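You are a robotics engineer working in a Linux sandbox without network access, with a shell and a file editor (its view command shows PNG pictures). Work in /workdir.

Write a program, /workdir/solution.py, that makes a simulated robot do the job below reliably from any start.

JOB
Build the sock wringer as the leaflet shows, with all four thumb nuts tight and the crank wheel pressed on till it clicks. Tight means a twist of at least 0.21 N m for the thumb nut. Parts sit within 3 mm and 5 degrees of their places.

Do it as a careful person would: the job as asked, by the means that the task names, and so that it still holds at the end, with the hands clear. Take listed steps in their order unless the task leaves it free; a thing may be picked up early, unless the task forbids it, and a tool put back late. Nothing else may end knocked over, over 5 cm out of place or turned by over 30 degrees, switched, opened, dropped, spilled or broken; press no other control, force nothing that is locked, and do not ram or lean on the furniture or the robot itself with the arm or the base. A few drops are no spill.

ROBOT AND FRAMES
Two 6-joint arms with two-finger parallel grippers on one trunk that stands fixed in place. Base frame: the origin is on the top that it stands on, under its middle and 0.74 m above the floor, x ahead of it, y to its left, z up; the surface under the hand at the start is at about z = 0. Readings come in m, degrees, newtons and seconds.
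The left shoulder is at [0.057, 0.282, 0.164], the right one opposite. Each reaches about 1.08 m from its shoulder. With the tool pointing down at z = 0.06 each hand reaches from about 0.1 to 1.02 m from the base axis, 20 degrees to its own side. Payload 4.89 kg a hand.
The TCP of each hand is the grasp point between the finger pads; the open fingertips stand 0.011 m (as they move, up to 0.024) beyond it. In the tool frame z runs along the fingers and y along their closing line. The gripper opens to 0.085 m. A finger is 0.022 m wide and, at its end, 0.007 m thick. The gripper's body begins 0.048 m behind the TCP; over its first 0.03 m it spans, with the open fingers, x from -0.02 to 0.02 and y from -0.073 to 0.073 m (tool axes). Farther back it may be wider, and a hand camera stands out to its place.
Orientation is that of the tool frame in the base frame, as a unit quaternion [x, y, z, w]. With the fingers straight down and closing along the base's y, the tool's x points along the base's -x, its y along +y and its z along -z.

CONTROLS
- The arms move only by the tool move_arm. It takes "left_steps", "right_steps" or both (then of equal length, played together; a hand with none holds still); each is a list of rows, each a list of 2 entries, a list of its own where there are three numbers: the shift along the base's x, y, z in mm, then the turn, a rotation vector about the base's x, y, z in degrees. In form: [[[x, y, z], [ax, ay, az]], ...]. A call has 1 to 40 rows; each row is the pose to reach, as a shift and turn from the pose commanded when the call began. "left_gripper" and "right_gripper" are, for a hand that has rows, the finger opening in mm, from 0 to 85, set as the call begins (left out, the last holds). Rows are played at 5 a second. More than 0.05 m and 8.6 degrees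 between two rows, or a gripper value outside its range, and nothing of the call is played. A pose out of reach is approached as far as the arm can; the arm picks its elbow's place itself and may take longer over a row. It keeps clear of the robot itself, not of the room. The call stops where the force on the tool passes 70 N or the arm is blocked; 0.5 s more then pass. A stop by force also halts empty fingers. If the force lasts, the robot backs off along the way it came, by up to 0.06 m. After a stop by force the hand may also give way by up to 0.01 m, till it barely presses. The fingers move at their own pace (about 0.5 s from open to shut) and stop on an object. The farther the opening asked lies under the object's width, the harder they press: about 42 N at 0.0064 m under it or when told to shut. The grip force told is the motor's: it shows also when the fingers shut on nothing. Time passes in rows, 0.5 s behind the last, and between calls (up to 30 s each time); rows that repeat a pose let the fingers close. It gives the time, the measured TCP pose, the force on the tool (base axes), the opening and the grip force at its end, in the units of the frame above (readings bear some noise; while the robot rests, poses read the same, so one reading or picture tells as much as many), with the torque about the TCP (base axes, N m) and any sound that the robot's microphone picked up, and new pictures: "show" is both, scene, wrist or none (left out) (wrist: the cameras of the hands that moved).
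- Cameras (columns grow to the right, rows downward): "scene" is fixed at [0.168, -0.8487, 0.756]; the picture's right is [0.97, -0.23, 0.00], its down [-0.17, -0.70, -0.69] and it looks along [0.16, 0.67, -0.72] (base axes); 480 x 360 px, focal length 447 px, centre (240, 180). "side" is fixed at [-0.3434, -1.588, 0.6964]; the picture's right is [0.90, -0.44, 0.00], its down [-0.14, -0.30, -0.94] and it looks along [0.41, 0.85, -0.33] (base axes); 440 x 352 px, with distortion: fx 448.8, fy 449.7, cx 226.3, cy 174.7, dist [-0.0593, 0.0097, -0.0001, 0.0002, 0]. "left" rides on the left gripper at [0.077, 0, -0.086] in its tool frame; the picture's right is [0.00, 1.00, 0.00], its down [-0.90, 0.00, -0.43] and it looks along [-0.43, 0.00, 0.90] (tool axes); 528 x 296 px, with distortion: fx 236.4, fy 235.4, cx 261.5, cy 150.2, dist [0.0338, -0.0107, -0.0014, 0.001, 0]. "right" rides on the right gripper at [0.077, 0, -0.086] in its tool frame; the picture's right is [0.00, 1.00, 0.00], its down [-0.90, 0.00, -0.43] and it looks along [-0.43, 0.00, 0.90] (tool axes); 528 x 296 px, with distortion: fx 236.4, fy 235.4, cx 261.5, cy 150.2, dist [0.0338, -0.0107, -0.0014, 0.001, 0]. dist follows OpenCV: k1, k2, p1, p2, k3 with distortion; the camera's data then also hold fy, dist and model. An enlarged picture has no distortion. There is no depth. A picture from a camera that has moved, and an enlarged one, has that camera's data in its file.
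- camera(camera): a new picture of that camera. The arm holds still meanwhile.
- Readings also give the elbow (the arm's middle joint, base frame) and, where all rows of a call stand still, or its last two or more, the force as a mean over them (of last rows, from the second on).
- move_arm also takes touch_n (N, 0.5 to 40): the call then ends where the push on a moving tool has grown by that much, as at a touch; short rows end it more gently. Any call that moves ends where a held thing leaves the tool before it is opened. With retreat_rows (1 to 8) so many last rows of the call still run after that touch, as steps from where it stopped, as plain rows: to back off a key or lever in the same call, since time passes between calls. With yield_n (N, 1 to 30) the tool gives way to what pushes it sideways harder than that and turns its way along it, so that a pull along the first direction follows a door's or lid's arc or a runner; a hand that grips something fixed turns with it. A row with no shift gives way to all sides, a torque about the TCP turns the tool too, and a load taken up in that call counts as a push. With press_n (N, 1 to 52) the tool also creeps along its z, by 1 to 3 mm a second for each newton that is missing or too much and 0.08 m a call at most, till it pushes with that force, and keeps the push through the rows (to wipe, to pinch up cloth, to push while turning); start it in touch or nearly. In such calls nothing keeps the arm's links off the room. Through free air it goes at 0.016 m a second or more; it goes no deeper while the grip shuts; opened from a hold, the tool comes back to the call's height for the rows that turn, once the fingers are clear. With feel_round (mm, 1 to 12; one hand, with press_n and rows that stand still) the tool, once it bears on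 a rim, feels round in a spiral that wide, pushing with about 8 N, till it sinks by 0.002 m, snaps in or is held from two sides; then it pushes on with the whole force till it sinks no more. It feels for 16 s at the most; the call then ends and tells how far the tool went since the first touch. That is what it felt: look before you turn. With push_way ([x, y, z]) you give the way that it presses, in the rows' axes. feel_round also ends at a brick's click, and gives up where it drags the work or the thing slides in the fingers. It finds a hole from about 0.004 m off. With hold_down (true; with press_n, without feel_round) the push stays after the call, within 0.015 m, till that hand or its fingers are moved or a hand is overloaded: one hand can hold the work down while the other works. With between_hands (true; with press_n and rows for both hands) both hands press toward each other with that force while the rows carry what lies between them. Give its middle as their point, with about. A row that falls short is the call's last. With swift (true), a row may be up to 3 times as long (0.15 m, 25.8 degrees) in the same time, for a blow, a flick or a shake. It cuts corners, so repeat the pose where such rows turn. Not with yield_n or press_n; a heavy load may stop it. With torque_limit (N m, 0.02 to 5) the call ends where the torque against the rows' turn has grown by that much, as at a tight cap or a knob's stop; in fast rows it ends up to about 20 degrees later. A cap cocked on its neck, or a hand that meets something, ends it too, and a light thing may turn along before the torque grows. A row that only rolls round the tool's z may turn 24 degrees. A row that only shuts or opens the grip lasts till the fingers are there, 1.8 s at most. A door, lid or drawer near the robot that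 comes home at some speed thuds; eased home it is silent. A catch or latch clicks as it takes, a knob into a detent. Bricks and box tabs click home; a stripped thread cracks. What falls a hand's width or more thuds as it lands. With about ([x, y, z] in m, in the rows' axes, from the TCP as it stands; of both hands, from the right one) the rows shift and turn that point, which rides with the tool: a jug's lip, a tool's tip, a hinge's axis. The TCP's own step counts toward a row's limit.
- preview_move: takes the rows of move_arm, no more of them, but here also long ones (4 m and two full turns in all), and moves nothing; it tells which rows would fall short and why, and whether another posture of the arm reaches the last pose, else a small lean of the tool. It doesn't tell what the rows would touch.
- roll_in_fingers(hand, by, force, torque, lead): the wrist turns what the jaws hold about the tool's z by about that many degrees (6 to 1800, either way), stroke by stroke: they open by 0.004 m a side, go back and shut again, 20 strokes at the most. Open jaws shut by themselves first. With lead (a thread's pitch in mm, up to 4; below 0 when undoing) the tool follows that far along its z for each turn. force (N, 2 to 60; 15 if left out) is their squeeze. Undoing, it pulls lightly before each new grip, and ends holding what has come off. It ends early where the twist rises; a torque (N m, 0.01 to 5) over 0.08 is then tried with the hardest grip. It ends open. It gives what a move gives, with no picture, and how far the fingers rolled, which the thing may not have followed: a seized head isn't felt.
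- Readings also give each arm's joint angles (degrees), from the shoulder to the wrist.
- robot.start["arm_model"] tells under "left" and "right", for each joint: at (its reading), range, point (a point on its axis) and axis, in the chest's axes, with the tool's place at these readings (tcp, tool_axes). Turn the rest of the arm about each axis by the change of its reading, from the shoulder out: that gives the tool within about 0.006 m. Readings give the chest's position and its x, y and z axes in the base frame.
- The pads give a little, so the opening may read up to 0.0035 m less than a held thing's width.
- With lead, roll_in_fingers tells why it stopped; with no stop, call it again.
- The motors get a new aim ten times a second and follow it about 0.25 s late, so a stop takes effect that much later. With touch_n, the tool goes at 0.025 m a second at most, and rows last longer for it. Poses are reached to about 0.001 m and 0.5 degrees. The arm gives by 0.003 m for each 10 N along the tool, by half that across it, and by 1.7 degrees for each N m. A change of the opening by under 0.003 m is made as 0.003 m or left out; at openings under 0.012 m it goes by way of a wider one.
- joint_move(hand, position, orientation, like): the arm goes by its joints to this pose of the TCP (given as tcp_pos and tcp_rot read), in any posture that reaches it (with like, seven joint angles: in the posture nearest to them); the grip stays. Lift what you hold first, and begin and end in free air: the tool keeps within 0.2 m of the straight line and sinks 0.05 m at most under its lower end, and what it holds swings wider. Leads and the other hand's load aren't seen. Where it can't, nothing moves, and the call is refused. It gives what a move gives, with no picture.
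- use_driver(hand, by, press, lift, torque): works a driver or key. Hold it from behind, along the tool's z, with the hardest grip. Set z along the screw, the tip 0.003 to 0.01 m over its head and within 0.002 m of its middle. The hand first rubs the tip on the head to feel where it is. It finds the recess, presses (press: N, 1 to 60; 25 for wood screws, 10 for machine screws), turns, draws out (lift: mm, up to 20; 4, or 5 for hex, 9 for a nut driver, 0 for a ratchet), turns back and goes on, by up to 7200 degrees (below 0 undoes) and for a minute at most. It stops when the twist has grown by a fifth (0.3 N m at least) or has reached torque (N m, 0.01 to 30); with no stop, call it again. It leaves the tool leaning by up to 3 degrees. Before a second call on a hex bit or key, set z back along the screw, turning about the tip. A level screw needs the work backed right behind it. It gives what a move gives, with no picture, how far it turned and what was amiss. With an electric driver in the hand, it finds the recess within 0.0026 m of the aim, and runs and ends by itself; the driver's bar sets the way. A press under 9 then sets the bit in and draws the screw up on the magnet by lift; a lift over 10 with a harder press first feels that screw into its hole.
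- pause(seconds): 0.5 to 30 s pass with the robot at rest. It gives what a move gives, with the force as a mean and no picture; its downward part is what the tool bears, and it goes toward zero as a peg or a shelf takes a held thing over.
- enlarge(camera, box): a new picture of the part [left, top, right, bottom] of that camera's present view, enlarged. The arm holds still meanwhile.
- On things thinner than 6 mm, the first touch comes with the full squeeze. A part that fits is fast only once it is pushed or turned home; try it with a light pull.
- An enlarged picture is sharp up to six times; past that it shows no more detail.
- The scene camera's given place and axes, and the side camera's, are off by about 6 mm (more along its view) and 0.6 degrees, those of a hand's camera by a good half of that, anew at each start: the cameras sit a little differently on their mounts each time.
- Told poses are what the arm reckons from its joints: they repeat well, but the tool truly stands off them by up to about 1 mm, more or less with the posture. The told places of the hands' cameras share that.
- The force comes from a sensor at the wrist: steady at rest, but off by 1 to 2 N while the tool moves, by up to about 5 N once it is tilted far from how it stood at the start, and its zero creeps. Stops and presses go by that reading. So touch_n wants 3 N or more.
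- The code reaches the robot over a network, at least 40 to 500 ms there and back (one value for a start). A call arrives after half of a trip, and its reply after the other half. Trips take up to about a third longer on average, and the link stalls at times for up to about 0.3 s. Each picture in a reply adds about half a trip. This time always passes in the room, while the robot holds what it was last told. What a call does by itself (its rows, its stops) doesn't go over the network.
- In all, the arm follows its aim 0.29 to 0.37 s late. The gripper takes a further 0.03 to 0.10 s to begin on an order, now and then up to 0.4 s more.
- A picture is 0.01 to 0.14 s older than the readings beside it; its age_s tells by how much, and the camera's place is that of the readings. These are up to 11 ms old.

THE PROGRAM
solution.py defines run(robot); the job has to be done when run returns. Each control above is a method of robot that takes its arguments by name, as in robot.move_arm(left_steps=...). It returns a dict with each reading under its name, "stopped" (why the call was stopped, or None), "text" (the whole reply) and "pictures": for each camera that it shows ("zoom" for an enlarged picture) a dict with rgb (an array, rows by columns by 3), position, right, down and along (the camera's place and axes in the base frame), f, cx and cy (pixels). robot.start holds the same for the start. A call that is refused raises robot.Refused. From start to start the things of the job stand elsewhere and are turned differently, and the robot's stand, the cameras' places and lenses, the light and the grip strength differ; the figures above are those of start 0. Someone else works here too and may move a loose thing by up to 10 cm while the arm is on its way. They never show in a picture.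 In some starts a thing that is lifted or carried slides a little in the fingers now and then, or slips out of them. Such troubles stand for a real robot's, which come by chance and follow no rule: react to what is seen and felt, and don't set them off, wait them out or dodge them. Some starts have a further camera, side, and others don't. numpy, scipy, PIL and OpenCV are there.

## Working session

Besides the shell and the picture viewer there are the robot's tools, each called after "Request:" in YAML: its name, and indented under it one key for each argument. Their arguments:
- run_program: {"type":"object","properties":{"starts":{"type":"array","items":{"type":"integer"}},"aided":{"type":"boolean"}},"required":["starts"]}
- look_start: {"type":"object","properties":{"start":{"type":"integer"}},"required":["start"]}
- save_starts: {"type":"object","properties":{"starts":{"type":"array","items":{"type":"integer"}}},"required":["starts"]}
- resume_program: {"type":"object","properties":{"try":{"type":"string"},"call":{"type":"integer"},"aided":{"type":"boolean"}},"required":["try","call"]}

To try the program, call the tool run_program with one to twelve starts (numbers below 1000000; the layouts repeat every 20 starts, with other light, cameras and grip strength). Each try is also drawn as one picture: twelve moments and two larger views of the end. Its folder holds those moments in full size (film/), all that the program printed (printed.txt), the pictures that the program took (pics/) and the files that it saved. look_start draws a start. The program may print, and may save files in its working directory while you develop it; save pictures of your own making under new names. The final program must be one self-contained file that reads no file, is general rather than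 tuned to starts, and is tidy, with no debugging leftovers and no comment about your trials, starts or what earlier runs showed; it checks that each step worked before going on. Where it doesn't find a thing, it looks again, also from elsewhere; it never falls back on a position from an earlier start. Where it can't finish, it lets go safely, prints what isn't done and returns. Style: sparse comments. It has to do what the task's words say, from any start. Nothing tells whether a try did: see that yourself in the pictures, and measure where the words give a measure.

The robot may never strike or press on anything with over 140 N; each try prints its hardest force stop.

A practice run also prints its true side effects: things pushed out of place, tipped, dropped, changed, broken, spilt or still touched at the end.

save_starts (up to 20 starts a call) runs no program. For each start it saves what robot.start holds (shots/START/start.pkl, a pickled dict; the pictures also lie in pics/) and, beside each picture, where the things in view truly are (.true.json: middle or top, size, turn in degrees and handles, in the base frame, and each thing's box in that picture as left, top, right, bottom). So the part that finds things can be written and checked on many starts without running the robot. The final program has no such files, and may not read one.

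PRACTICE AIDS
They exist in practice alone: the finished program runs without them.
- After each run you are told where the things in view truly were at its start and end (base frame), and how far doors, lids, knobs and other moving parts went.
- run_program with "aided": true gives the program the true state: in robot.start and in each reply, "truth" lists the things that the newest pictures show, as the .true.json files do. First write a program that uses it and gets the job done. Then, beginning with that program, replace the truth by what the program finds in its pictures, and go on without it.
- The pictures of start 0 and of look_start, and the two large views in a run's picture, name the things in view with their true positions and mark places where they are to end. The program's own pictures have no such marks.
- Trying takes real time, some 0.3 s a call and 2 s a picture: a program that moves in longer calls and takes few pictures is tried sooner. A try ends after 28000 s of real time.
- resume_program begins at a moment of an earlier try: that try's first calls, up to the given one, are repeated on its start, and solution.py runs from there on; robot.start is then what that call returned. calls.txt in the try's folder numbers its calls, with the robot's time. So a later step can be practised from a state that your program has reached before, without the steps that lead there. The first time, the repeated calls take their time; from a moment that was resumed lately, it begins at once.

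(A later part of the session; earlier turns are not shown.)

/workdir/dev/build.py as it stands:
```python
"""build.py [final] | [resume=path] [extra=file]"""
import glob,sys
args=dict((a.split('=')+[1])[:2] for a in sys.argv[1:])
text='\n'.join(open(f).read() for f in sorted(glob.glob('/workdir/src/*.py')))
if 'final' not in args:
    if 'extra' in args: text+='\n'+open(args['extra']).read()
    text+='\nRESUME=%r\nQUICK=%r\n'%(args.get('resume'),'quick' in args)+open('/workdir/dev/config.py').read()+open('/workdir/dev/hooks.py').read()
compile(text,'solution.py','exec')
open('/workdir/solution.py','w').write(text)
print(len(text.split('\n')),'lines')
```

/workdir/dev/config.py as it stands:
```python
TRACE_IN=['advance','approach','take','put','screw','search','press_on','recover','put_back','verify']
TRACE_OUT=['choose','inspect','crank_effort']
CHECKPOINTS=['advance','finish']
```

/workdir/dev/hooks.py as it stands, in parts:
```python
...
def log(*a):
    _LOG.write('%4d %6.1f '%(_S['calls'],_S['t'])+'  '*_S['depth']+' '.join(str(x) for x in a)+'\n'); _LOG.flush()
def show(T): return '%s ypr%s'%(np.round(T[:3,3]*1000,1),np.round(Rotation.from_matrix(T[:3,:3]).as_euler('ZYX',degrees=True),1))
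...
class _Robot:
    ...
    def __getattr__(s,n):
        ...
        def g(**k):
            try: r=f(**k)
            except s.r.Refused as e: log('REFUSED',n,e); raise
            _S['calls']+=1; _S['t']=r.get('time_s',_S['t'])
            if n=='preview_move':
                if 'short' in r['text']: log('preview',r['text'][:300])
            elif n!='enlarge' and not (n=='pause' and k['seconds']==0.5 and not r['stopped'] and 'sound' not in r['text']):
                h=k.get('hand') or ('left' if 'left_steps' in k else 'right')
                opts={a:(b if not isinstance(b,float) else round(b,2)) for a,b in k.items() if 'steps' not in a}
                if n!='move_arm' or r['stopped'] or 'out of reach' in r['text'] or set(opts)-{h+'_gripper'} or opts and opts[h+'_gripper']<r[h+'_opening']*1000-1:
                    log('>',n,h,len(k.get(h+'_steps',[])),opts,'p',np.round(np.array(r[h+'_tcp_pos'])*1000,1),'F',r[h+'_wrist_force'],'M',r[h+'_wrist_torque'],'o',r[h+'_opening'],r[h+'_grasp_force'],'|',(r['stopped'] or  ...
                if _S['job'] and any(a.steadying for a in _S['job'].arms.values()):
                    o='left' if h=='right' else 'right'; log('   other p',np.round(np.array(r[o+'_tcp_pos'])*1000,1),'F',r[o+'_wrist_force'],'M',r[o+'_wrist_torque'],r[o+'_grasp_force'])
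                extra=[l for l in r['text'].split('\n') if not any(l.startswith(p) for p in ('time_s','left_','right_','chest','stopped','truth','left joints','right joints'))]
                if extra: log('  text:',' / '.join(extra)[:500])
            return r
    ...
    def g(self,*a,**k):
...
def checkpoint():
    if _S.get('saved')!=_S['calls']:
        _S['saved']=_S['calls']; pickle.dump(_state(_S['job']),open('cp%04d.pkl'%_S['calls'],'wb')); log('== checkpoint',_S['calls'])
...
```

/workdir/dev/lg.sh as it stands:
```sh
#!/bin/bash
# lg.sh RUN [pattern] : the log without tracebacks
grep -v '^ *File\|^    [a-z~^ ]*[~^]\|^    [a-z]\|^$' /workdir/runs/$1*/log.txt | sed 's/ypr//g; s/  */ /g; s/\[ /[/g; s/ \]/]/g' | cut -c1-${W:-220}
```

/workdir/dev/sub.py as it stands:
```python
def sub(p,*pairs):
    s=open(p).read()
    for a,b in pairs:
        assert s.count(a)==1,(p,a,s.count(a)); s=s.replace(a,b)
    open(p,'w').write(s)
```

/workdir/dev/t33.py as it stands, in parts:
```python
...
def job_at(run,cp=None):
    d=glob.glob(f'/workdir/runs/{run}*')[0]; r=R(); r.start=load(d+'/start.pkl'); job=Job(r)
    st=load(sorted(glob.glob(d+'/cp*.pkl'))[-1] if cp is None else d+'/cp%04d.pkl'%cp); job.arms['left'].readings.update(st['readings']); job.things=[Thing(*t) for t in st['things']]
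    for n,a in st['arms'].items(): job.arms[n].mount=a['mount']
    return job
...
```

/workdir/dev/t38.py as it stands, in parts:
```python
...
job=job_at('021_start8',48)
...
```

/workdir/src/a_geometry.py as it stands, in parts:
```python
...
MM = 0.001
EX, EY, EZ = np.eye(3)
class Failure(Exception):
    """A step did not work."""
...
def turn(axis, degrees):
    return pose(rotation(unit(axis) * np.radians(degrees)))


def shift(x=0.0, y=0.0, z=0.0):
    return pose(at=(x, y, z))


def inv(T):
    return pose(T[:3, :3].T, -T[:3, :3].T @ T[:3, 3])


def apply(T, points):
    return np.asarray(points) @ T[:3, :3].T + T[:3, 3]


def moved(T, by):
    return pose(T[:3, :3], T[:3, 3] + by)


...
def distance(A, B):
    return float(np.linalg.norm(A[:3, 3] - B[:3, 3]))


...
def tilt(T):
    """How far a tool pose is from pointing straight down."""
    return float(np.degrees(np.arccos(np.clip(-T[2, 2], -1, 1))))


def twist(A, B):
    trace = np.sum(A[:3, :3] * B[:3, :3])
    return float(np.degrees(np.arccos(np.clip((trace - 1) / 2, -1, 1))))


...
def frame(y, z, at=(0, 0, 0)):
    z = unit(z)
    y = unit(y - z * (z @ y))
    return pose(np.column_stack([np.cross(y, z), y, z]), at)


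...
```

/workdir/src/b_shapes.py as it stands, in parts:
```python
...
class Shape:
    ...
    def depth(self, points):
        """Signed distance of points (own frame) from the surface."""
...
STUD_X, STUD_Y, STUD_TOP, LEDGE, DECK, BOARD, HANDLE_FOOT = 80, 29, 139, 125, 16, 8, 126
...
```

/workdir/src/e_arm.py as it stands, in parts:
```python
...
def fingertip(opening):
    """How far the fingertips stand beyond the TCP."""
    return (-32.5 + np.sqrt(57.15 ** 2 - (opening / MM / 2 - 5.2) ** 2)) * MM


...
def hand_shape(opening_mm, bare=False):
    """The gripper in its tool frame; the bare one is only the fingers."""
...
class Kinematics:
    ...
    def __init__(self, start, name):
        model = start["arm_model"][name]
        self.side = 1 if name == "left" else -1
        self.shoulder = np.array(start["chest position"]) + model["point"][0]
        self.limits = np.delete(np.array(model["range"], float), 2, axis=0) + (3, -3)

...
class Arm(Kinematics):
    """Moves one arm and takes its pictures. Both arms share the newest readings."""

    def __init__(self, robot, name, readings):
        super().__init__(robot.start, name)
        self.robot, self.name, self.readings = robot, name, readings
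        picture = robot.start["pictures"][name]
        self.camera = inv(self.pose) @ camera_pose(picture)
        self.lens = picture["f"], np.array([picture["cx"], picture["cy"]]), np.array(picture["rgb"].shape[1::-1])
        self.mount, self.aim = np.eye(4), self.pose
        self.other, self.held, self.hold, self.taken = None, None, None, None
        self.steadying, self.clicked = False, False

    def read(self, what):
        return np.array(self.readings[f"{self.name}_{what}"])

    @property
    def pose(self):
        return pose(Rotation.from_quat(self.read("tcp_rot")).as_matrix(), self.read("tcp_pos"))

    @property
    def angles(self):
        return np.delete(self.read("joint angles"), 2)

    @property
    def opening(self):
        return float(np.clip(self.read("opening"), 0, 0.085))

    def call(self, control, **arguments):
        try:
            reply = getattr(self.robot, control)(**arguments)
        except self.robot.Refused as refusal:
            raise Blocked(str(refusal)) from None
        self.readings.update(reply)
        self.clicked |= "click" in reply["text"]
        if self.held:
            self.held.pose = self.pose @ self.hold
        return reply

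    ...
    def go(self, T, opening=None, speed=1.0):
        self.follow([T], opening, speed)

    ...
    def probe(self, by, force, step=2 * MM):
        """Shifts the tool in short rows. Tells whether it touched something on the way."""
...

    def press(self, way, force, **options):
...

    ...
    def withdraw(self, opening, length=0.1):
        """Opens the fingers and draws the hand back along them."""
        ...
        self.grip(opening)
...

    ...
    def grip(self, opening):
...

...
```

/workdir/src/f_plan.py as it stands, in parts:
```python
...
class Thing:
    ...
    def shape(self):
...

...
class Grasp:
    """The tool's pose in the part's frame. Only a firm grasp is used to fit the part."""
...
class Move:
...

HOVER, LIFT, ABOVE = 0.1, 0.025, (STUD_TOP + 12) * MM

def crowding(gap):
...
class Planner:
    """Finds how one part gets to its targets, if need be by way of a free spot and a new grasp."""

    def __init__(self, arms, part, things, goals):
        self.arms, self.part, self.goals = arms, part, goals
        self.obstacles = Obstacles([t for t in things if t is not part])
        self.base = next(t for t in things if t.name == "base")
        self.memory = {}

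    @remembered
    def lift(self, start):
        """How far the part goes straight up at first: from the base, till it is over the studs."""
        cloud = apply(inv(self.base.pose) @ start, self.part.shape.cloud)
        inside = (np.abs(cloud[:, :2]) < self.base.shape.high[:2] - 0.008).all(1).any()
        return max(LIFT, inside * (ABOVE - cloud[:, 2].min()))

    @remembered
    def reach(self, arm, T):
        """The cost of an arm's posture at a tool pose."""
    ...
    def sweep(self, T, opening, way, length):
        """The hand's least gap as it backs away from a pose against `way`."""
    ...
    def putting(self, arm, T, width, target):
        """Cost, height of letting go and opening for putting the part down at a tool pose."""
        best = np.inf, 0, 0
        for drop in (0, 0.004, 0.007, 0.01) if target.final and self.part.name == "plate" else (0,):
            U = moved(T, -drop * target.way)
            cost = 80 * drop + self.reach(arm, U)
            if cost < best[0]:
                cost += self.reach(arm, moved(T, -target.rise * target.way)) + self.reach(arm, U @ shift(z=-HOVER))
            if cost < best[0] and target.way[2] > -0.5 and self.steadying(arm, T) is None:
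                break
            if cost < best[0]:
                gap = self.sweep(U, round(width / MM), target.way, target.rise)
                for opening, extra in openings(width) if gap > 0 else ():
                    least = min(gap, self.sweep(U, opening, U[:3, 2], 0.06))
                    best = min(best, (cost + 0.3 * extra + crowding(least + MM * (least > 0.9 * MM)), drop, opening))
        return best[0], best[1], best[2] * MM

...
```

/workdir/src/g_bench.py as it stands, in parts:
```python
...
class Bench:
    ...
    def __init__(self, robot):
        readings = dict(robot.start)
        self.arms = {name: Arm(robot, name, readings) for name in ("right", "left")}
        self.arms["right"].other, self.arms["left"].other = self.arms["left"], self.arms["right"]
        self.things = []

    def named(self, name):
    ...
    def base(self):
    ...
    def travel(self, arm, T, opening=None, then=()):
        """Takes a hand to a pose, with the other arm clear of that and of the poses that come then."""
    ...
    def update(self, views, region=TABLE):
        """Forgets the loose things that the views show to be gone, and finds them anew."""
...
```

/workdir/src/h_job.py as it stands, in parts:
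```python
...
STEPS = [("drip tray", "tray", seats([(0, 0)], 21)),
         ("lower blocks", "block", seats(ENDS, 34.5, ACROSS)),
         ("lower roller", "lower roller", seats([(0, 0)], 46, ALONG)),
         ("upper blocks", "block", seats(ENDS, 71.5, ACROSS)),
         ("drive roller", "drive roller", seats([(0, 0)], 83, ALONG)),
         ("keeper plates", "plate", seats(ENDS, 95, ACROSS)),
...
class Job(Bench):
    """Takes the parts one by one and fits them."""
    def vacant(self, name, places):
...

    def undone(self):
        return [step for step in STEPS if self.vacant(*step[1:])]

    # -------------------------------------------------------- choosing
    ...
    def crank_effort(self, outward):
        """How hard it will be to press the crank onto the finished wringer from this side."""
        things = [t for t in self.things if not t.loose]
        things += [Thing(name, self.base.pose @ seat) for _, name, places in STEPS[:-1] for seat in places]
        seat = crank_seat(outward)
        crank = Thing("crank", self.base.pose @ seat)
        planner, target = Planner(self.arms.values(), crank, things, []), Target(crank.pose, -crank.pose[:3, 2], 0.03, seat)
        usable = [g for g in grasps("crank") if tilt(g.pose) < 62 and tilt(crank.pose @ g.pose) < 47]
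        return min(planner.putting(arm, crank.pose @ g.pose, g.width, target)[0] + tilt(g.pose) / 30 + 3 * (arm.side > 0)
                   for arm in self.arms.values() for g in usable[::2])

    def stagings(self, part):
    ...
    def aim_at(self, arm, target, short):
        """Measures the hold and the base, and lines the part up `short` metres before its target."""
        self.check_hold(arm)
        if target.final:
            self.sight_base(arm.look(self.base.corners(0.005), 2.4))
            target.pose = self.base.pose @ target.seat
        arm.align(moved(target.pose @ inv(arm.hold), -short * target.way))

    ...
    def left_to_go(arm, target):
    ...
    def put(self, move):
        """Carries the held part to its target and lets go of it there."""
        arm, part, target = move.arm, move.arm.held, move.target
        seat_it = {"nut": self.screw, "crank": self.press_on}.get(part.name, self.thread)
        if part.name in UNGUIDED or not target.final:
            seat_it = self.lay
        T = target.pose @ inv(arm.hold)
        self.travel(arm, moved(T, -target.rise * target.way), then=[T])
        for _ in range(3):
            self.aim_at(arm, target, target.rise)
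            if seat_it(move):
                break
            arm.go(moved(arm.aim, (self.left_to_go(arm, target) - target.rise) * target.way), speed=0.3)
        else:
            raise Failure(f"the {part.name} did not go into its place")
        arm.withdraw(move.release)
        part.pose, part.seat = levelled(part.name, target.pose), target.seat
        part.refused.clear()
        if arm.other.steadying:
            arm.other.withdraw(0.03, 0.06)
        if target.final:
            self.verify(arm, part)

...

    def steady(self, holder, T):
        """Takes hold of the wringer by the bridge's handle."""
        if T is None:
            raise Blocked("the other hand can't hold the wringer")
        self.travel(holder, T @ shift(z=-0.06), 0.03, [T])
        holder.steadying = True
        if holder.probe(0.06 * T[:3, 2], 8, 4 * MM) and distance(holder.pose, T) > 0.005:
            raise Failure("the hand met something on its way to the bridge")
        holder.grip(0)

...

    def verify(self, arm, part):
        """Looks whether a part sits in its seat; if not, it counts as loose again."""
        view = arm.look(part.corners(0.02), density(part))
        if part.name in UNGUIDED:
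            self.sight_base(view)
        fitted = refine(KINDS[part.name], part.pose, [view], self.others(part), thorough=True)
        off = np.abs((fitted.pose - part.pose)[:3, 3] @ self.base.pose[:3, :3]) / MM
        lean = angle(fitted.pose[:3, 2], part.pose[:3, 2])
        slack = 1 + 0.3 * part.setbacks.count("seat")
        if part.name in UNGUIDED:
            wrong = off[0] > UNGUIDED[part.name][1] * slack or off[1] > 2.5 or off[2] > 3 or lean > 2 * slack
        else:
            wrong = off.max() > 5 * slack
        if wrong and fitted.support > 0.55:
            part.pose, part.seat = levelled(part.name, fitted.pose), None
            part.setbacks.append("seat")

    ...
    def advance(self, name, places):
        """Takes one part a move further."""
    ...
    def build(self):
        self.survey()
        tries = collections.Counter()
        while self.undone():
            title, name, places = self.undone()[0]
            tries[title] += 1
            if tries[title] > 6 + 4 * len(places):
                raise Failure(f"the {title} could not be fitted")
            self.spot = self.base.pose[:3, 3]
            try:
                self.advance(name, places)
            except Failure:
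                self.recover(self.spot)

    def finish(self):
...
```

Request:
resume_program:
  try: "021_start8"
  call: 614
  aided: true

```text
start 8: the program ran to its end; ended at 977 s after 76 calls; force stops 0; side effects: wr block2 is still touched; wr keeper1 is still touched; wr wheel is still touched; wr bridge is still touched; picture: runs/026_start8/film.png
truly, at the start (base frame, m): wringer base middle [0.368, -0.097, 0.069], turned 69.0 degrees; bearing block middle [0.453, 0.321, 0.027], turned -97.0 degrees; rubber spring middle [0.301, 0.317, 0.016], turned 118.0 degrees; bearing block middle [0.417, 0.227, 0.027], turned 83.0 degrees; rubber spring middle [0.493, 0.254, 0.016], turned 164.0 degrees; bearing block middle [0.445, 0.178, 0.027], turned -90.0 degrees; rubber spring middle [0.483, 0.071, 0.008], turned 144.0 degrees; bearing block middle [0.422, 0.081, 0.027], turned 139.0 degrees; rubber spring middle [0.279, 0.118, 0.016], turned -90.0 degrees; keeper plate middle [0.322, 0.235, 0.013], turned -104.0 degrees; keeper plate middle [0.345, 0.145, 0.013], turned 0.0 degrees; lower roller middle [0.222, -0.375, 0.026], turned 180.0 degrees; drive roller middle [0.29, -0.383, 0.026], turned 180.0 degrees; top bridge middle [0.378, -0.375, 0.019], turned -90.0 degrees; drip tray middle [0.477, -0.335, 0.013], turned -90.0 degrees; thumb nut middle [0.241, 0.287, 0.016], turned 66.0 degrees
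truly, at the end (base frame, m): wringer base middle [0.37, -0.093, 0.069], turned 69.0 degrees; bearing block middle [0.398, -0.019, 0.034], turned -111.0 degrees; rubber spring middle [0.426, -0.029, 0.108], turned 79.0 degrees; bearing block middle [0.341, -0.168, 0.035], turned 69.0 degrees; rubber spring middle [0.372, -0.009, 0.108], turned 78.0 degrees; bearing block middle [0.341, -0.167, 0.072], turned -111.0 degrees; rubber spring middle [0.313, -0.157, 0.108], turned -176.0 degrees; bearing block middle [0.398, -0.018, 0.071], turned 69.0 degrees; rubber spring middle [0.368, -0.178, 0.108], turned -156.0 degrees; keeper plate middle [0.398, -0.018, 0.095], turned -111.0 degrees; keeper plate middle [0.34, -0.167, 0.095], turned -112.0 degrees; lower roller middle [0.368, -0.094, 0.046], turned -21.0 degrees; drive roller middle [0.368, -0.098, 0.083], turned 159.0 degrees; top bridge middle [0.37, -0.094, 0.127], turned -111.0 degrees; drip tray middle [0.37, -0.093, 0.023], turned -111.0 degrees; thumb nut middle [0.241, 0.287, 0.016], turned 66.0 degrees
CRASH KeyError('right_tcp_pos') log('>',n,h,len(k.get(h+'_steps',[])),opts,'p',np.round(np.array(r[h+'_tcp_pos'])*1000,1),'F',r[h+'_wrist_force'],'M',r[h+'_wrist_torque'],'o',r[h+'_opening'],r[h+'_grasp_force'],'|',(r['stopped'] or '').replace('the force on the tool changed by as much as was asked','TOUCH').replace('; the commanded pose now lies on the row\'s line, as far along as the tool got','').replace('; the commanded pose is now the measured one',' (M)').replace('stopped in ','').replace(' hand)',')'))
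calls 690 sim 977 real 378 cpu 22
```

```bash
cd /workdir && W=260 dev/lg.sh 026 | tail -42 | head -34
```

```text
 636 894.6 == checkpoint 636
 636 894.6 advance crank ..
 636 894.6 choose -> [crank[478.2 -469.6 26.] [-90.6 0. 0.], Move(right w54 o66 rel66 drop0 cost3.97 final lean33 at [328.2 -203. 83.] [-111. 90. 0.])] 10.1s
 636 894.6 approach crank[478.2 -469.6 26.] [-90.6 0. 0.] Move(right w54 o66 rel66 drop0 cost3.97 final lean33 at [328.2 -203. 83.] [-111. 90. 0.]) ..
 645 919.9 refine inspect crank [4, 5] Fit(0.83/0.63 n211 [479.8 -469.4 26.2] [-90.8 -0.1 -0.3]) d[1.56 0.18 0.2] r[-0.13 0.28 -0.25]
 645 919.9 inspect -> True 0.1s
 645 919.9 choose -> [crank[479.8 -469.4 26.] [-90.5 -0. -0.], Move(right w54 o66 rel66 drop0 cost3.97 final lean33 at [328.2 -203. 83.] [-111. 90. 0.])] 9.7s
 646 919.9 approach -> Move(right w54 o66 rel66 drop0 cost3.97 final lean33 at [328.2 -203. 83.] [-111. 90. 0.]) 10.0s
 646 919.9 take crank[479.8 -469.4 26.] [-90.5 -0. -0.] Move(right w54 o66 rel66 drop0 cost3.97 final lean33 at [328.2 -203. 83.] [-111. 90. 0.])
 649 936.1 > move_arm right 12 {'touch_n': 7} p [482.6 -459.2 32.5] F [1.5, -0.2, 0.3] M [0.18, 0.08, -0.22] o 0.0663 0.1 | 
 650 938.1 > move_arm right 3 {'right_gripper': 46.0} p [482.7 -459.1 32.7] F [0.9, -0.2, 4.0] M [0.13, 0.17, -0.23] o 0.0541 24.4 | 
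 651 940.1 put Move(right w54 o66 rel66 drop0 cost3.97 final lean33 at [328.2 -203. 83.] [-111. 90. 0.])
 659 946.1 fit check_hold crank [6] sup 0.44 n89 d[0.54 -0.44 0.06] r[0.02 0.11 -0.1]
 659 946.1 hold d[0.96 -0.63 0.94] r[0.09 -0.78 -0.35]
 664 947.9 fit sight_base stack [7] sup 0.66 n158 d[-0.64 -0.21 -0.26] r[0.01 -0.01 0.03]
 665 949.7 press_on Move(right w54 o66 rel66 drop0 cost3.97 final lean33 at [327.6 -203.2 82.7] [-111. 90. 0.])
 668 959.5 > move_arm left 16 {'touch_n': 8} p [368.7 -97.5 152.6] F [0.7, 0.5, 0.6] M [-0.06, 0.09, 0.01] o 0.0303 0.1 | 
 668 959.5 other p [317.5 -238. 94.6] F [-0.3, 1.2, -0.7] M [-0.16, -0.07, -0.01] 24.8
 669 961.0 > move_arm left 3 {'left_gripper': 0.0} p [368.3 -97.4 152.7] F [0.8, 0.1, 3.0] M [-0.03, 0.1, -0.04] o 0.016 40.4 | 
 669 961.0 other p [317.5 -238. 94.6] F [-0.2, 0.9, -0.9] M [-0.12, -0.06, -0.01] 24.3
 676 962.0 fit check_hold crank [8] sup 0.82 n91 d[0.48 -0.44 0.14] r[0.03 -0.03 -0.02]
 676 962.0 hold d[0.48 -0.44 0.14] r[0.03 -0.03 -0.02]
 681 963.7 fit sight_base stack [9] sup 0.65 n159 d[-0.13 -0.27 -0.4] r[0.01 -0.01 0.02]
 682 965.6 other p [368.2 -97.3 152.7] F [1.1, 0.5, 3.4] M [-0.07, 0.14, -0.05] 40.5
 683 969.7 > move_arm right 17 {'touch_n': 6} p [328.8 -208.1 94.4] F [-1.5, -0.5, -1.2] M [-0.06, -0.15, -0.07] o 0.0541 24.1 | 
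 683 969.7 other p [368. -97.4 152.2] F [0.1, 0.4, 0.6] M [0.11, -0.01, -0.02] 41.0
 684 970.5 > move_arm right 1 {'touch_n': 6} p [328.7 -208. 94.4] F [-1.0, -0.3, -1.1] M [-0.07, -0.1, -0.03] o 0.0541 24.6 | 
 684 970.5 other p [368. -97.4 152.2] F [0.0, 0.5, 0.5] M [0.09, -0.02, -0.03] 40.3
 685 971.3 > move_arm right 1 {'touch_n': 6} p [328.7 -208. 94.4] F [-1.2, 0.2, -1.3] M [-0.08, -0.14, -0.06] o 0.0541 24.4 | 
 685 971.3 other p [368. -97.4 152.2] F [0.0, 0.1, 0.6] M [0.18, -0.04, -0.02] 41.0
 686 972.6 > move_arm right 3 {'press_n': 20, 'push_way': [0.3587565837864426, 0.9334311509639482, -0.0]} p [328.8 -205.9 94.4] F [-8.8, -18.2, -0.2] M [-0.34, -0.01, 0.12] o 0.0541 23.9 | 
 686 972.6 other p [368. -97.5 152.1] F [0.1, -0.6, 0.4] M [0.12, 0.02, -0.06] 40.7
 687 973.8 > move_arm right 3 {'press_n': 35, 'push_way': [0.3587565837864426, 0.9334311509639482, -0.0]} p [329.8 -203.7 94.3] F [-10.1, -23.2, -1.2] M [-0.38, -0.01, 0.02] o 0.0541 24.4 | 
 687 973.8 other p [368.9 -96.2 151.9] F [0.1, 3.9, 0.9] M [0.22, 0.0, -0.02] 40.4
```

```bash
cd /workdir && grep -A14 "^ 687" runs/026_start8/log.txt | cut -c1-420 | head -24
```

```text
 687  973.8       > move_arm right 3 {'press_n': 35, 'push_way': [0.3587565837864426, 0.9334311509639482, -0.0]} p [ 329.8 -203.7   94.3] F [-10.1, -23.2, -1.2] M [-0.38, -0.01, 0.02] o 0.0541 24.4 | 
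 687  973.8          other p [368.9 -96.2 151.9] F [0.1, 3.9, 0.9] M [0.22, 0.0, -0.02] 40.4
 688  975.1       > move_arm right 3 {'press_n': 52, 'push_way': [0.3587565837864426, 0.9334311509639482, -0.0]} p [ 333.6 -194.7   94.7] F [-10.9, -23.3, 0.4] M [-0.44, 0.02, 0.06] o 0.0537 23.8 | 
 688  975.1          other p [369.3 -95.2 152.1] F [3.2, 7.9, 0.2] M [0.21, -0.05, -0.05] 40.5
 688  975.1       pressed False left -16.1 ['stopped', 'text', 'time_s', 'chest position', 'chest axes', 'pictures', 'arm_model', 'stopped in row 5 (right hand)', 'stopped in row 4 (left hand)', 'the left tool went since the first touch', 'stopped in row 7 (left hand)', 'stopped in row 6 (left hand)', 'stopped in row 6 (right hand)', 'stopped in row 3 (left hand)', 'stopped in row 2 (left hand)', 'the right tool went
 689  976.6       > pause right 0 {'seconds': 1.0} p [ 333.7 -194.3   94.7] F [-9.9, -21.8, -0.3] M [-0.43, 0.0, 0.14] o 0.0537 23.5 | 
 689  976.6          other p [369.3 -95.2 152.1] F [2.6, 8.6, 1.5] M [0.21, 0.02, -0.03] 41.0
 690  976.6 Traceback (most recent call last):
  File "solution.py", line 2186, in run
    try: _run(_Robot(robot))
         ~~~~^^^^^^^^^^^^^^^
  File "solution.py", line 2048, in run
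    job.advance(*STEPS[9][1:])
    ~~~~~~~~~~~^^^^^^^^^^^^^^^
  File "solution.py", line 2179, in g
    return f(self,*a,**k)
```

View /workdir/runs/026_start8/film.png

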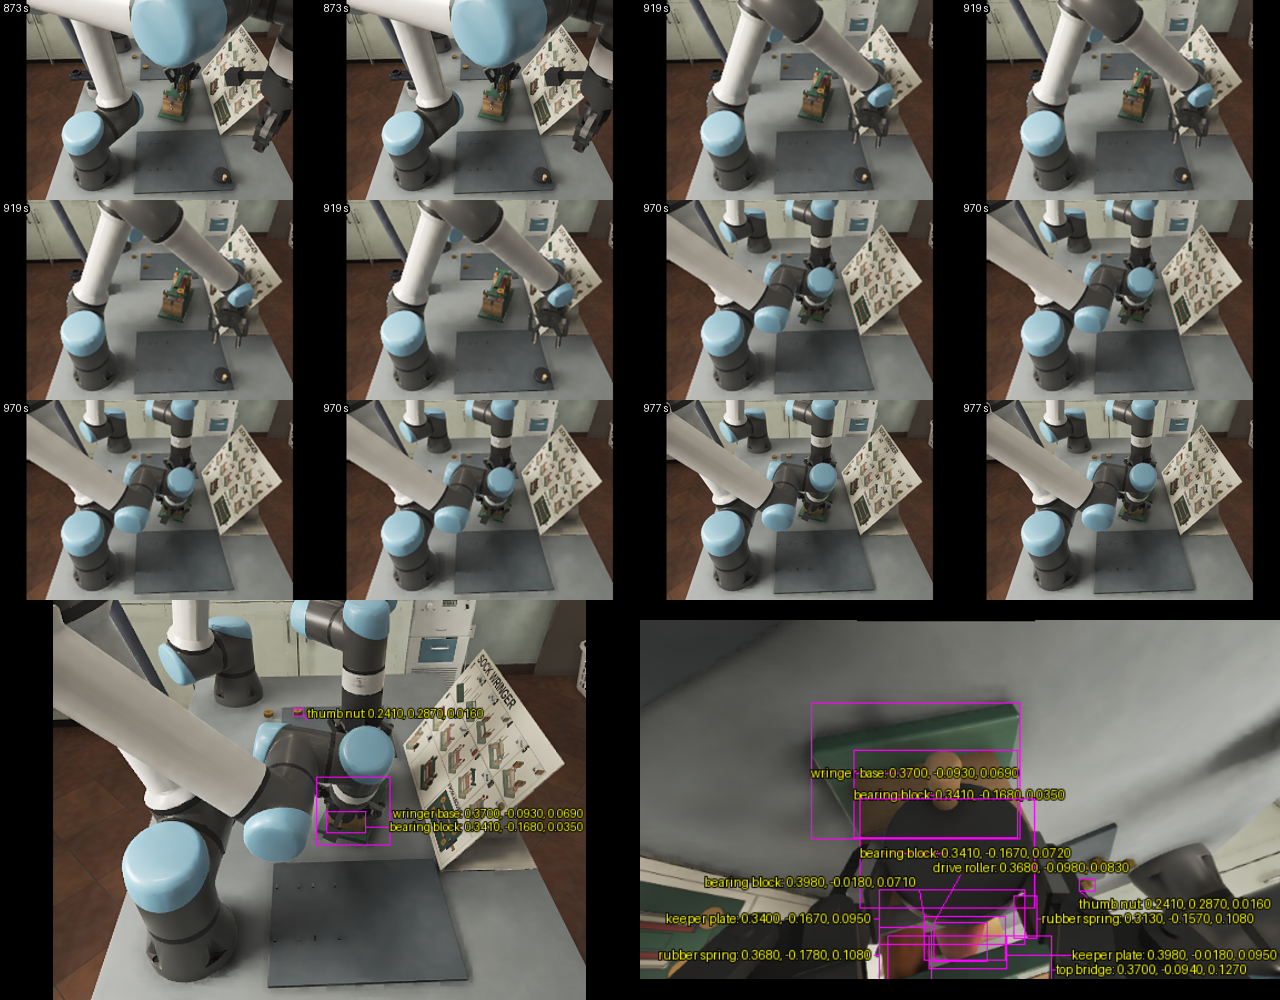

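```bash
cd /workdir && cat > /tmp/e.py <<'E'
import sys; sys.path.insert(0,'dev')
from sub import sub
s=open('src/h_job.py').read()
a=s.index('    def steady(self, holder, T):'); b=s.index('    def verify(self, arm, part):')
s=s[:a]+'''    def slip_on(self, move):
        """Slides the crank onto the shaft as far as it goes freely."""
        arm, target = move.arm, move.target
        arm.sounds.clear()
        for _ in range(3):
            arm.probe((self.left_to_go(arm, target) + 0.004) * target.way, 6, 1.5 * MM)
            if self.left_to_go(arm, target) < 3 * MM:
                return True
            arm.press(target.way, 8, feel_round=4)
        return False

    def press_crank(self):
        """Presses on the wheel's face till it clicks, while the other hand holds the wringer."""
        crank = self.named("crank")[0]
        cost, arm, T, U = Planner(self.arms.values(), crank, self.things, []).pressing()
        if cost == np.inf:
            raise Failure("no way to press the crank was found")
        holder, way = arm.other, -crank.pose[:3, 2]
        self.travel(holder, U @ shift(z=-0.06), 0.03, [U])
        holder.steadying = True
        if holder.probe(0.06 * U[:3, 2], 8, 4 * MM) and distance(holder.pose, U) > 0.005:
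            raise Failure("the hand met something on its way to the bridge")
        holder.grip(0)
        before = moved(T, -0.01 * way)
        self.travel(arm, before @ shift(z=-0.06), PRESS_OPENING, [T])
        try:
            if arm.probe(0.06 * T[:3, 2], 8, 4 * MM) or not arm.probe(0.02 * way, 6):
                raise Failure("the crank is not where it was")
            for force in (25, 40, 52, 52):
                if not self.clicked and distance(arm.pose, T) < 0.02:
                    arm.press(way, force)
        finally:
            arm.go(before, speed=0.15)
            arm.withdraw(PRESS_OPENING)
        holder.withdraw(0.03, 0.06)
        if not self.clicked:
            raise Failure("the crank did not click")

'''+s[b:]
open('src/h_job.py','w').write(s)
sub('src/h_job.py',('''    def undone(self):
        return [step for step in STEPS if self.vacant(*step[1:])]
''','''    @property
    def clicked(self):
        return any(not t.loose for t in self.named("crank")) and "click" in self.arms["left"].sounds

    def undone(self):
        return [step for step in STEPS if self.vacant(*step[1:])] + [("crank's click", None, [])] * (not self.clicked)
'''),('"crank": self.press_on}','"crank": self.slip_on}'),
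('''        if arm.other.steadying:
            arm.other.withdraw(0.03, 0.06)
        if target.final''','''        if target.final'''),
('''        return min(planner.putting(arm, crank.pose @ g.pose, g.width, target)[0] + tilt(g.pose) / 30 + 3 * (arm.side > 0)
                   for arm in self.arms.values() for g in usable[::2])
''','''        return planner.pressing()[0] + min(planner.putting(arm, crank.pose @ g.pose, g.width, target)[0] + tilt(g.pose) / 30
                                           + 3 * (arm.side > 0) for arm in self.arms.values() for g in usable[::2])
'''),
('''                self.advance(name, places)
''','''                self.advance(name, places) if name else self.press_crank()
'''))
sub('src/e_arm.py',('''        self.other, self.held, self.hold, self.taken = None, None, None, None
        self.steadying, self.clicked = False, False
''','''        self.other, self.held, self.hold, self.taken, self.steadying = None, None, None, None, False
'''),('''        self.clicked |= "click" in reply["text"]
''','''        self.sounds.update(sound for sound in ("click", "thud") if sound in reply["text"])
'''),('''    def __init__(self, robot, name, readings):
        super().__init__(robot.start, name)
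        self.robot, self.name, self.readings = robot, name, readings
''','''    def __init__(self, robot, name, readings, sounds):
        super().__init__(robot.start, name)
        self.robot, self.name, self.readings, self.sounds = robot, name, readings, sounds
'''),('Both arms share the newest readings.','Both arms share the newest readings and what was heard.'))
sub('src/g_bench.py',('''        readings = dict(robot.start)
        self.arms = {name: Arm(robot, name, readings) for''','''        readings, self.sounds = dict(robot.start), set()
        self.arms = {name: Arm(robot, name, readings, self.sounds) for'''))
sub('src/h_job.py',('self.arms["left"].sounds','self.sounds'),('arm.sounds.clear()','self.sounds.clear()'))
sub('src/f_plan.py',('''            if cost < best[0] and target.way[2] > -0.5 and self.steadying(arm, T) is None:
                break
''',''),('''    @remembered
    def steadying(self''','''    def pressing(self):
        """Cost, arm and tool pose for pressing on the crank's face with the fingertips, and the other hand's pose."""
        options, opening = [], round(PRESS_OPENING / MM)
        for arm, roll, slant, flip in itertools.product(self.arms, (0, -20, 20), (30, 45, 60, 72), (0, 180)):
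            T = (self.part.pose @ shift(z=0.006) @ turn(EZ, roll) @ turn(EY, -slant) @ frame(EY, -EZ)
                 @ shift(x=-0.01, z=-fingertip(PRESS_OPENING)) @ turn(EZ, flip))
            cost = sum(self.reach(arm, U) for U in (T, moved(T, -0.02 * self.part.pose[:3, 2]), T @ shift(z=-HOVER)))
            if cost < np.inf:
                cost += crowding(self.sweep(T, opening, T[:3, 2], HOVER)) + abs(roll) / 40 + abs(slant - 50) / 50
                options.append((cost + twist(T, arm.pose) / 400, arm, T))
        for cost, arm, T in sorted(options, key=lambda option: option[0]):
            U = self.steadying(arm, T)
            if U is not None:
                return cost, arm, T, U
        return np.inf, None, None, None

    def steadying(self'''),
('HOVER, LIFT, ABOVE = 0.1, 0.025, (STUD_TOP + 12) * MM','HOVER, LIFT, ABOVE, PRESS_OPENING = 0.1, 0.025, (STUD_TOP + 12) * MM, 0.032'))
sub('dev/hooks.py',("elif n!='enlarge' and","elif n not in('enlarge','camera') and"))
sub('dev/config.py',("'press_on'","'slip_on','press_crank'"),("CHECKPOINTS=['advance'","CHECKPOINTS=['advance','press_crank'"))
E
python3 /tmp/e.py && cat > dev/x8.py <<'E'
def tr(job,arm):
    crank=job.named('crank')[0]; f,centre,size=arm.lens
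    l=apply(inv(arm.pose@arm.camera),apply(crank.pose,[(0.012,0,0.006)]))[0]; p=centre+f*l[:2]/l[2]
    r=arm.robot.enlarge(camera=arm.name,box=[int(v) for v in (p[0]-30,max(0,p[1]-17),p[0]+30,min(295,p[1]+17))])
    for t in r.get('truth',[]):
        if any(w in t['name'] for w in ('crank','drive','base')): log({k:v for k,v in t.items() if k!='box'})
_press=Arm.press
def _p(self,way,force,**k):
    if force==25: tr(JOB,self)
    _press(self,way,force,**k)
    if force>=25:
        tr(JOB,self)
        if JOB.clicked:
            for _ in range(2): _press(self,way,52); tr(JOB,self)
Arm.press=_p
def run(robot):
    global JOB
    JOB=job=Job(robot); arm=next(a for a in job.arms.values() if a.held); part=arm.held
    goals=job.goals('nut',STEPS[8][2]); tg=min(goals,key=lambda g:distance(g.pose,part.pose)+twist(g.pose,part.pose)/1e4)
    move=Move(arm,Grasp(inv(arm.hold),0.0276,0,True),0.04,LIFT,tg,0,0.04,0); arm.taken=(arm.pose,move)
    job.put(move); checkpoint()
    job.advance(*STEPS[9][1:])
    job.press_crank()
    job.finish()
E
python3 dev/build.py quick resume=/workdir/runs/021_start8/cp0614.pkl extra=dev/x8.py; cat dev/t38.py dev/t33.py; cat dev/lib.py | head -60
```

```text
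2219 lines
exec(open('/workdir/dev/t33.py').read().split("if __name__")[0])
job=job_at('021_start8',48)
B=job.base; L=job.named('leaflet')[0]
for (x,y,h,lx,ly) in ((340,-142,-83,596,-139),(365,-110,-2,596,-67),(392,-142,55,596,-140),(377,-151,118,596,-150),(340,15,89,596,18),(404,-148,81,596,-148),(370,-100,30,596,-100),(370,-100,150,596,-100)):
    job.move_base(placed(turn(EZ,h),(x*MM,y*MM,0))); L.pose=placed(L.pose,(lx*MM,ly*MM,L.pose[2,3])); t=time.time()
    print(x,y,h,[round(job.crank_effort(e),2) for e in (EX,-EX)],'%.1fs'%(time.time()-t))
exec(open('/workdir/dev/lib.py').read())
class R: pass
def job_at(run,cp=None):
    d=glob.glob(f'/workdir/runs/{run}*')[0]; r=R(); r.start=load(d+'/start.pkl'); job=Job(r)
    st=load(sorted(glob.glob(d+'/cp*.pkl'))[-1] if cp is None else d+'/cp%04d.pkl'%cp); job.arms['left'].readings.update(st['readings']); job.things=[Thing(*t) for t in st['things']]
    for n,a in st['arms'].items(): job.arms[n].mount=a['mount']
    return job
def brief(x): return None if x is None else 'Move(%s w%.0f o%.0f rel%.0f drop%.0f cost%.2f %s lean%.0f)'%(x.arm.name,x.grasp.width*1000,x.opening*1000,x.release*1000,x.drop*1000,x.cost,'final' if x.target.final else 'stage',tilt(x.target.pose@x.grasp.pose))
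if __name__=='__main__':
  for run,cp in (('019_start3',198),('019_start8',162),('018_start12',None)):
    job=job_at(run,cp)
    for name,k in (('lower roller',2),('drive roller',4)):
        t=time.time(); part,m=job.choose(job.named(name),STEPS[k][2]); 
        if m is None: print(run,name,None); continue
        T=part.pose@m.grasp.pose; print(run,name,brief(m),T[:3,2],'gap %.3f'%body_gap(m.arm.links(m.arm.joints(T))),m.arm.joints(T).round(),'%.1fs'%(time.time()-t))
import glob,pickle,os,sys,time
os.environ.setdefault('OMP_NUM_THREADS','1');os.environ.setdefault('OPENBLAS_NUM_THREADS','1')
for _f in sorted(glob.glob('/workdir/src/*.py')): exec(compile(open(_f).read(),_f,'exec'))
from PIL import Image
np.set_printoptions(precision=4,suppress=True,linewidth=160)
def load(f): return pickle.load(open(f,'rb'))
def draw(view,items,scale=2,others=(),crop=None,gamma=0.8):
    im=cv2.resize(view.rgb,None,fx=scale,fy=scale,interpolation=cv2.INTER_CUBIC)
    im=(255*(im/255.)**gamma).astype('u1')
    for it in items:
        shape,T=it[:2]; col=it[2] if len(it)>2 else (0,255,255)
        _,px,n,w=view.outline(shape,T,[o for o in others if o[1] is not T])
        for p,nn in zip(px,n):
            q=(p+0.5)*scale-0.5; t=np.array([nn[1],-nn[0]])*1.5
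            cv2.line(im,tuple(((q-t)*16).astype(int)),tuple(((q+t)*16).astype(int)),col,1,cv2.LINE_AA,4)
    return im
def sheet(ims,out,cols=2,labels=None):
    w=max(i.shape[1] for i in ims);h=max(i.shape[0] for i in ims)
    W=np.zeros((h*((len(ims)+cols-1)//cols),w*cols,3),'u1')
    for k,im in enumerate(ims):
        im=np.ascontiguousarray(im)
        if labels: cv2.putText(im,str(labels[k]),(3,14),0,0.5,(255,255,0),1,cv2.LINE_AA)
        W[(k//cols)*h:(k//cols)*h+im.shape[0],(k%cols)*w:(k%cols)*w+im.shape[1]]=im
    Image.fromarray(W).save(out)
def show(T): return '%s ypr%s'%(np.round(T[:3,3]*1000,2),np.round(Rotation.from_matrix(T[:3,:3]).as_euler('ZYX',degrees=True),2))

def survey_views(s):
    S=load(f'/workdir/data/survey{s}.pkl')['views']; out=[]
    for i in range(0,24,6):
        r=S[i]['reading']; h=S[i]['hand']; T=pose(Rotation.from_quat(r[h+'_tcp_rot']).as_matrix(),r[h+'_tcp_pos'])
        out.append(View(S[i:i+6],np.eye(4),[(hand_shape(85,True),T)]))
    return out,S[0]['truth']
NAMES={'wringer base':'base','bearing block':'block','rubber spring':'spring','keeper plate':'plate','lower roller':'lower roller','drive roller':'drive roller','top bridge':'bridge','drip tray':'tray','thumb nut':'nut','crank wheel':'crank','roller board':'roller board'}
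def rview(run,i,mount=None):
    """(view, record) of a recorded look"""
    d=load(glob.glob(f'/workdir/runs/{run}*/v/{i:03d}.pkl')[0]); v=View.__new__(View)
    v.rgb=cv2.imdecode(d['png'],1); v.f=d['f']; v.centre=d['centre']; v.told=d['told']; v.blurs={}; v.index=i
    st=load(glob.glob(f'/workdir/runs/{run}*/start.pkl')[0]); a=d['arm']
    d['tool']=v.told@inv(inv(pose(Rotation.from_quat(st[a+'_tcp_rot']).as_matrix(),st[a+'_tcp_pos']))@camera_pose(st['pictures'][a]))
    v.pose=v.told@(d['state']['arms'][d['arm']]['mount'] if mount is None else mount); v.covers=[(hand_shape(round(d['opening']/MM),True),d['tool'])]
    return v,d
def rothers(d): return [(SHAPES[n],T) for n,T,_ in d['state']['things']]
```

```bash
cd /workdir && cat > dev/t39.py <<'E'
exec(open('/workdir/dev/t33.py').read().split("if __name__")[0])
job=job_at('025_start8',636); c=job.named('crank')[0]; c.seat=job.vacant(*STEPS[9][1:])[0]; c.pose=job.base.pose@c.seat
t=time.time(); p=Planner(job.arms.values(),c,job.things,[]); cost,arm,T,U=p.pressing(); print(cost,arm.name,show(T),tilt(T),show(U),time.time()-t)
print(hand_shape(32).depth(apply(inv(T)@c.pose,c.shape.cloud)).min())
E
python3 dev/t39.py; python3 dev/t38.py
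```

```text
1.1484291641655078 right [ 320.01 -224.28  102.36] ypr[-111.03   18.   -180.  ] 18.000000000000007 [368.73 -97.51 152.57] ypr[ 68.97   0.   180.  ] 0.17055869102478027
-0.0006867603127495292
340 -142 -83 [np.float64(2.16), np.float64(2.2)] 0.8s
365 -110 -2 [np.float64(inf), np.float64(3.27)] 0.5s
392 -142 55 [np.float64(1.99), np.float64(3.62)] 0.6s
377 -151 118 [np.float64(2.19), np.float64(1.89)] 0.8s
340 15 89 [np.float64(2.51), np.float64(2.62)] 0.8s
404 -148 81 [np.float64(2.19), np.float64(2.46)] 0.8s
370 -100 30 [np.float64(2.44), np.float64(4.48)] 0.5s
370 -100 150 [np.float64(2.69), np.float64(2.4)] 0.6s
```

Request:
resume_program:
  try: "021_start8"
  call: 614
  aided: true

```text
start 8: the program ran to its end; ended at 993 s after 83 calls; force stops 0; side effects: none; picture: runs/027_start8/film.png
truly, at the start (base frame, m): wringer base middle [0.368, -0.097, 0.069], turned 69.0 degrees; bearing block middle [0.453, 0.321, 0.027], turned -97.0 degrees; rubber spring middle [0.301, 0.317, 0.016], turned 118.0 degrees; bearing block middle [0.417, 0.227, 0.027], turned 83.0 degrees; rubber spring middle [0.493, 0.254, 0.016], turned 164.0 degrees; bearing block middle [0.445, 0.178, 0.027], turned -90.0 degrees; rubber spring middle [0.483, 0.071, 0.008], turned 144.0 degrees; bearing block middle [0.422, 0.081, 0.027], turned 139.0 degrees; rubber spring middle [0.279, 0.118, 0.016], turned -90.0 degrees; keeper plate middle [0.322, 0.235, 0.013], turned -104.0 degrees; keeper plate middle [0.345, 0.145, 0.013], turned 0.0 degrees; lower roller middle [0.222, -0.375, 0.026], turned 180.0 degrees; drive roller middle [0.29, -0.383, 0.026], turned 180.0 degrees; top bridge middle [0.378, -0.375, 0.019], turned -90.0 degrees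; drip tray middle [0.477, -0.335, 0.013], turned -90.0 degrees; thumb nut middle [0.241, 0.287, 0.016], turned 66.0 degrees
truly, at the end (base frame, m): wringer base middle [0.371, -0.09, 0.069], turned 69.0 degrees; bearing block middle [0.399, -0.015, 0.034], turned -111.0 degrees; rubber spring middle [0.427, -0.026, 0.108], turned 79.0 degrees; bearing block middle [0.342, -0.165, 0.034], turned 69.0 degrees; rubber spring middle [0.373, -0.005, 0.108], turned 78.0 degrees; bearing block middle [0.342, -0.164, 0.071], turned -111.0 degrees; rubber spring middle [0.315, -0.154, 0.108], turned -177.0 degrees; bearing block middle [0.399, -0.014, 0.071], turned 69.0 degrees; rubber spring middle [0.37, -0.174, 0.108], turned -157.0 degrees; keeper plate middle [0.399, -0.014, 0.095], turned -111.0 degrees; keeper plate middle [0.343, -0.165, 0.095], turned -111.0 degrees; lower roller middle [0.369, -0.09, 0.046], turned -21.0 degrees; drive roller middle [0.368, -0.095, 0.083], turned 159.0 degrees; top bridge middle [0.371, -0.09, 0.127], turned -111.0 degrees; drip tray middle [0.372, -0.09, 0.021], turned -111.0 degrees; thumb nut middle [0.241, 0.287, 0.016], turned 66.0 degrees
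CRASH Failure('the crank did not click') File "solution.py", line 1953, in press_crank
calls 697 sim 993 real 448 cpu 20
```

```bash
cd /workdir && W=330 dev/lg.sh 027 | sed -n '/slip_on Move/,/Traceback/p'
```

```text
 666 948.0 slip_on Move(right w54 o66 rel66 drop0 cost3.97 final lean33 at [327.5 -203.3 82.8] [-111. 90. 0.])
 667 953.5 > move_arm right 23 {'touch_n': 6} p [328.7 -206.4 94.8] F [-1.5, -0.6, -0.8] M [-0.13, -0.12, -0.02] o 0.0541 24.1 | row 23 (right): TOUCH
 667 953.5 slip_on -> True 0.0s
 669 957.2 verify right crank[327.5 -203.3 82.8] [-111. 90. 0.]
 676 958.2 refine verify crank [8] Fit(0.87/0.87 n107 [326.9 -203.5 80.] [64.5 81.2 175.8]) d[-0.61 -0.24 -2.82] r[7.96 -3.77 -0.35]
 676 958.2 == checkpoint 676
 676 958.2 press_crank
 679 969.0 > move_arm left 16 {'touch_n': 8} p [368. -97.3 152.] F [0.1, 0.5, 0.8] M [-0.06, -0.01, 0.01] o 0.0303 0.1 | 
 679 969.0 other p [333.1 -260.3 179.] F [-0.8, 1.3, -0.9] M [-0.13, -0.09, -0.08] 0.0
 680 970.5 > move_arm left 3 {'left_gripper': 0.0} p [367.9 -97.2 152.] F [-0.9, 1.1, 1.2] M [-0.09, 0.03, 0.01] o 0.016 40.9 | 
 680 970.5 other p [333.1 -260.3 179.] F [-0.9, 1.7, -0.8] M [-0.19, -0.1, -0.06] 0.1
 681 972.3 other p [368. -97.3 152.] F [-0.4, 0.5, 0.9] M [-0.03, 0.0, 0.01] 40.9
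 682 976.2 > move_arm right 16 {'touch_n': 8} p [314.8 -233.8 101.9] F [-1.4, 0.8, -0.2] M [-0.12, -0.2, -0.07] o 0.0323 0.0 | 
 682 976.2 other p [368. -97.3 152.] F [-0.4, 0.1, 0.8] M [0.04, 0.02, 0.0] 41.0
 683 978.5 > move_arm right 11 {'touch_n': 6} p [319.4 -223.1 102.6] F [-1.3, -1.2, 0.4] M [-0.19, -0.06, -0.04] o 0.0323 0.5 | row 9 (right): TOUCH
 683 978.5 other p [368. -97.2 152.] F [-0.3, 0.4, 1.1] M [-0.03, 0.02, 0.01] 40.5
 684 978.5 {'name': 'wringer base', 'centre': [0.368, -0.097, 0.069], 'size': [0.22, 0.11, 0.139], 'yaw': 69.0, 'tilt': 0, 'foot_top_z': [0.0, 0.139]}
 684 978.5 {'name': 'drive roller', 'centre': [0.366, -0.101, 0.083], 'size': [0.036, 0.036, 0.198], 'yaw': 159.0, 'tilt': 90, 'foot_top_z': [0.062, 0.104]}
 685 979.8 > move_arm right 3 {'press_n': 25, 'push_way': [0.35860388432955786, 0.9334898254098719, -0.0]} p [319.7 -222. 103.] F [-9.2, -18.9, 2.1] M [-0.52, 0.01, -0.02] o 0.0323 0.4 | 
 685 979.8 other p [368. -97.2 152.1] F [0.2, 0.9, 1.1] M [-0.04, 0.06, 0.02] 41.1
 686 979.8 {'name': 'wringer base', 'centre': [0.368, -0.097, 0.069], 'size': [0.22, 0.11, 0.139], 'yaw': 69.0, 'tilt': 0, 'foot_top_z': [0.0, 0.139]}
 686 979.8 {'name': 'drive roller', 'centre': [0.366, -0.101, 0.083], 'size': [0.036, 0.036, 0.198], 'yaw': 159.0, 'tilt': 90, 'foot_top_z': [0.062, 0.104]}
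 687 981.1 > move_arm right 3 {'press_n': 40, 'push_way': [0.35860388432955786, 0.9334898254098719, -0.0]} p [320.8 -218.4 103.] F [-12.3, -29.1, 2.0] M [-0.58, 0.03, -0.01] o 0.0323 0.8 | 
 687 981.1 other p [369.1 -95.3 152.3] F [2.8, 7.1, 1.3] M [0.05, 0.09, -0.08] 40.8
 688 981.1 {'name': 'wringer base', 'centre': [0.369, -0.094, 0.069], 'size': [0.22, 0.11, 0.139], 'yaw': 69.0, 'tilt': 0, 'foot_top_z': [0.0, 0.139]}
 688 981.1 {'name': 'drive roller', 'centre': [0.367, -0.098, 0.083], 'size': [0.036, 0.036, 0.198], 'yaw': 159.0, 'tilt': 90, 'foot_top_z': [0.062, 0.104]}
 689 982.5 > move_arm right 3 {'press_n': 52, 'push_way': [0.35860388432955786, 0.9334898254098719, -0.0]} p [322.4 -214.8 103.4] F [-16.6, -37.9, 5.3] M [-0.81, 0.15, 0.05] o 0.0326 1.9 | 
 689 982.5 other p [370.3 -92.7 152.3] F [5.6, 14.8, 1.1] M [0.11, -0.04, -0.1] 40.5
 689 982.5 text: heard: snap
 690 982.5 {'name': 'wringer base', 'centre': [0.37, -0.091, 0.069], 'size': [0.22, 0.11, 0.139], 'yaw': 69.0, 'tilt': 0, 'foot_top_z': [0.0, 0.139]}
 690 982.5 {'name': 'drive roller', 'centre': [0.368, -0.095, 0.083], 'size': [0.036, 0.036, 0.198], 'yaw': 159.0, 'tilt': 90, 'foot_top_z': [0.062, 0.104]}
 691 983.8 > move_arm right 3 {'press_n': 52, 'push_way': [0.35860388432955786, 0.9334898254098719, -0.0]} p [323. -213.2 103.5] F [-18.4, -44.6, 5.8] M [-0.87, 0.25, 0.09] o 0.0326 2.6 | 
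 691 983.8 other p [370.6 -91.7 152.2] F [6.6, 19.0, 2.8] M [0.32, 0.01, -0.09] 40.8
 692 983.8 {'name': 'wringer base', 'centre': [0.371, -0.09, 0.069], 'size': [0.22, 0.11, 0.139], 'yaw': 69.0, 'tilt': 0, 'foot_top_z': [0.0, 0.139]}
 692 983.8 {'name': 'drive roller', 'centre': [0.369, -0.094, 0.083], 'size': [0.036, 0.036, 0.198], 'yaw': 159.0, 'tilt': 90, 'foot_top_z': [0.062, 0.104]}
 693 985.9 other p [370.6 -91.7 152.2] F [6.4, 19.2, 2.9] M [0.44, -0.12, -0.06] 40.7
 694 987.1 other p [370.6 -91.8 152.1] F [6.5, 19.3, 3.3] M [0.39, 0.05, -0.17] 40.6
 695 989.4 other p [370. -92.6 152.] F [4.3, 15.7, 2.8] M [0.49, -0.06, -0.12] 41.1
 697 993.1 !! press_crank Failure the crank did not click
 697 993.1 Traceback (most recent call last):
```

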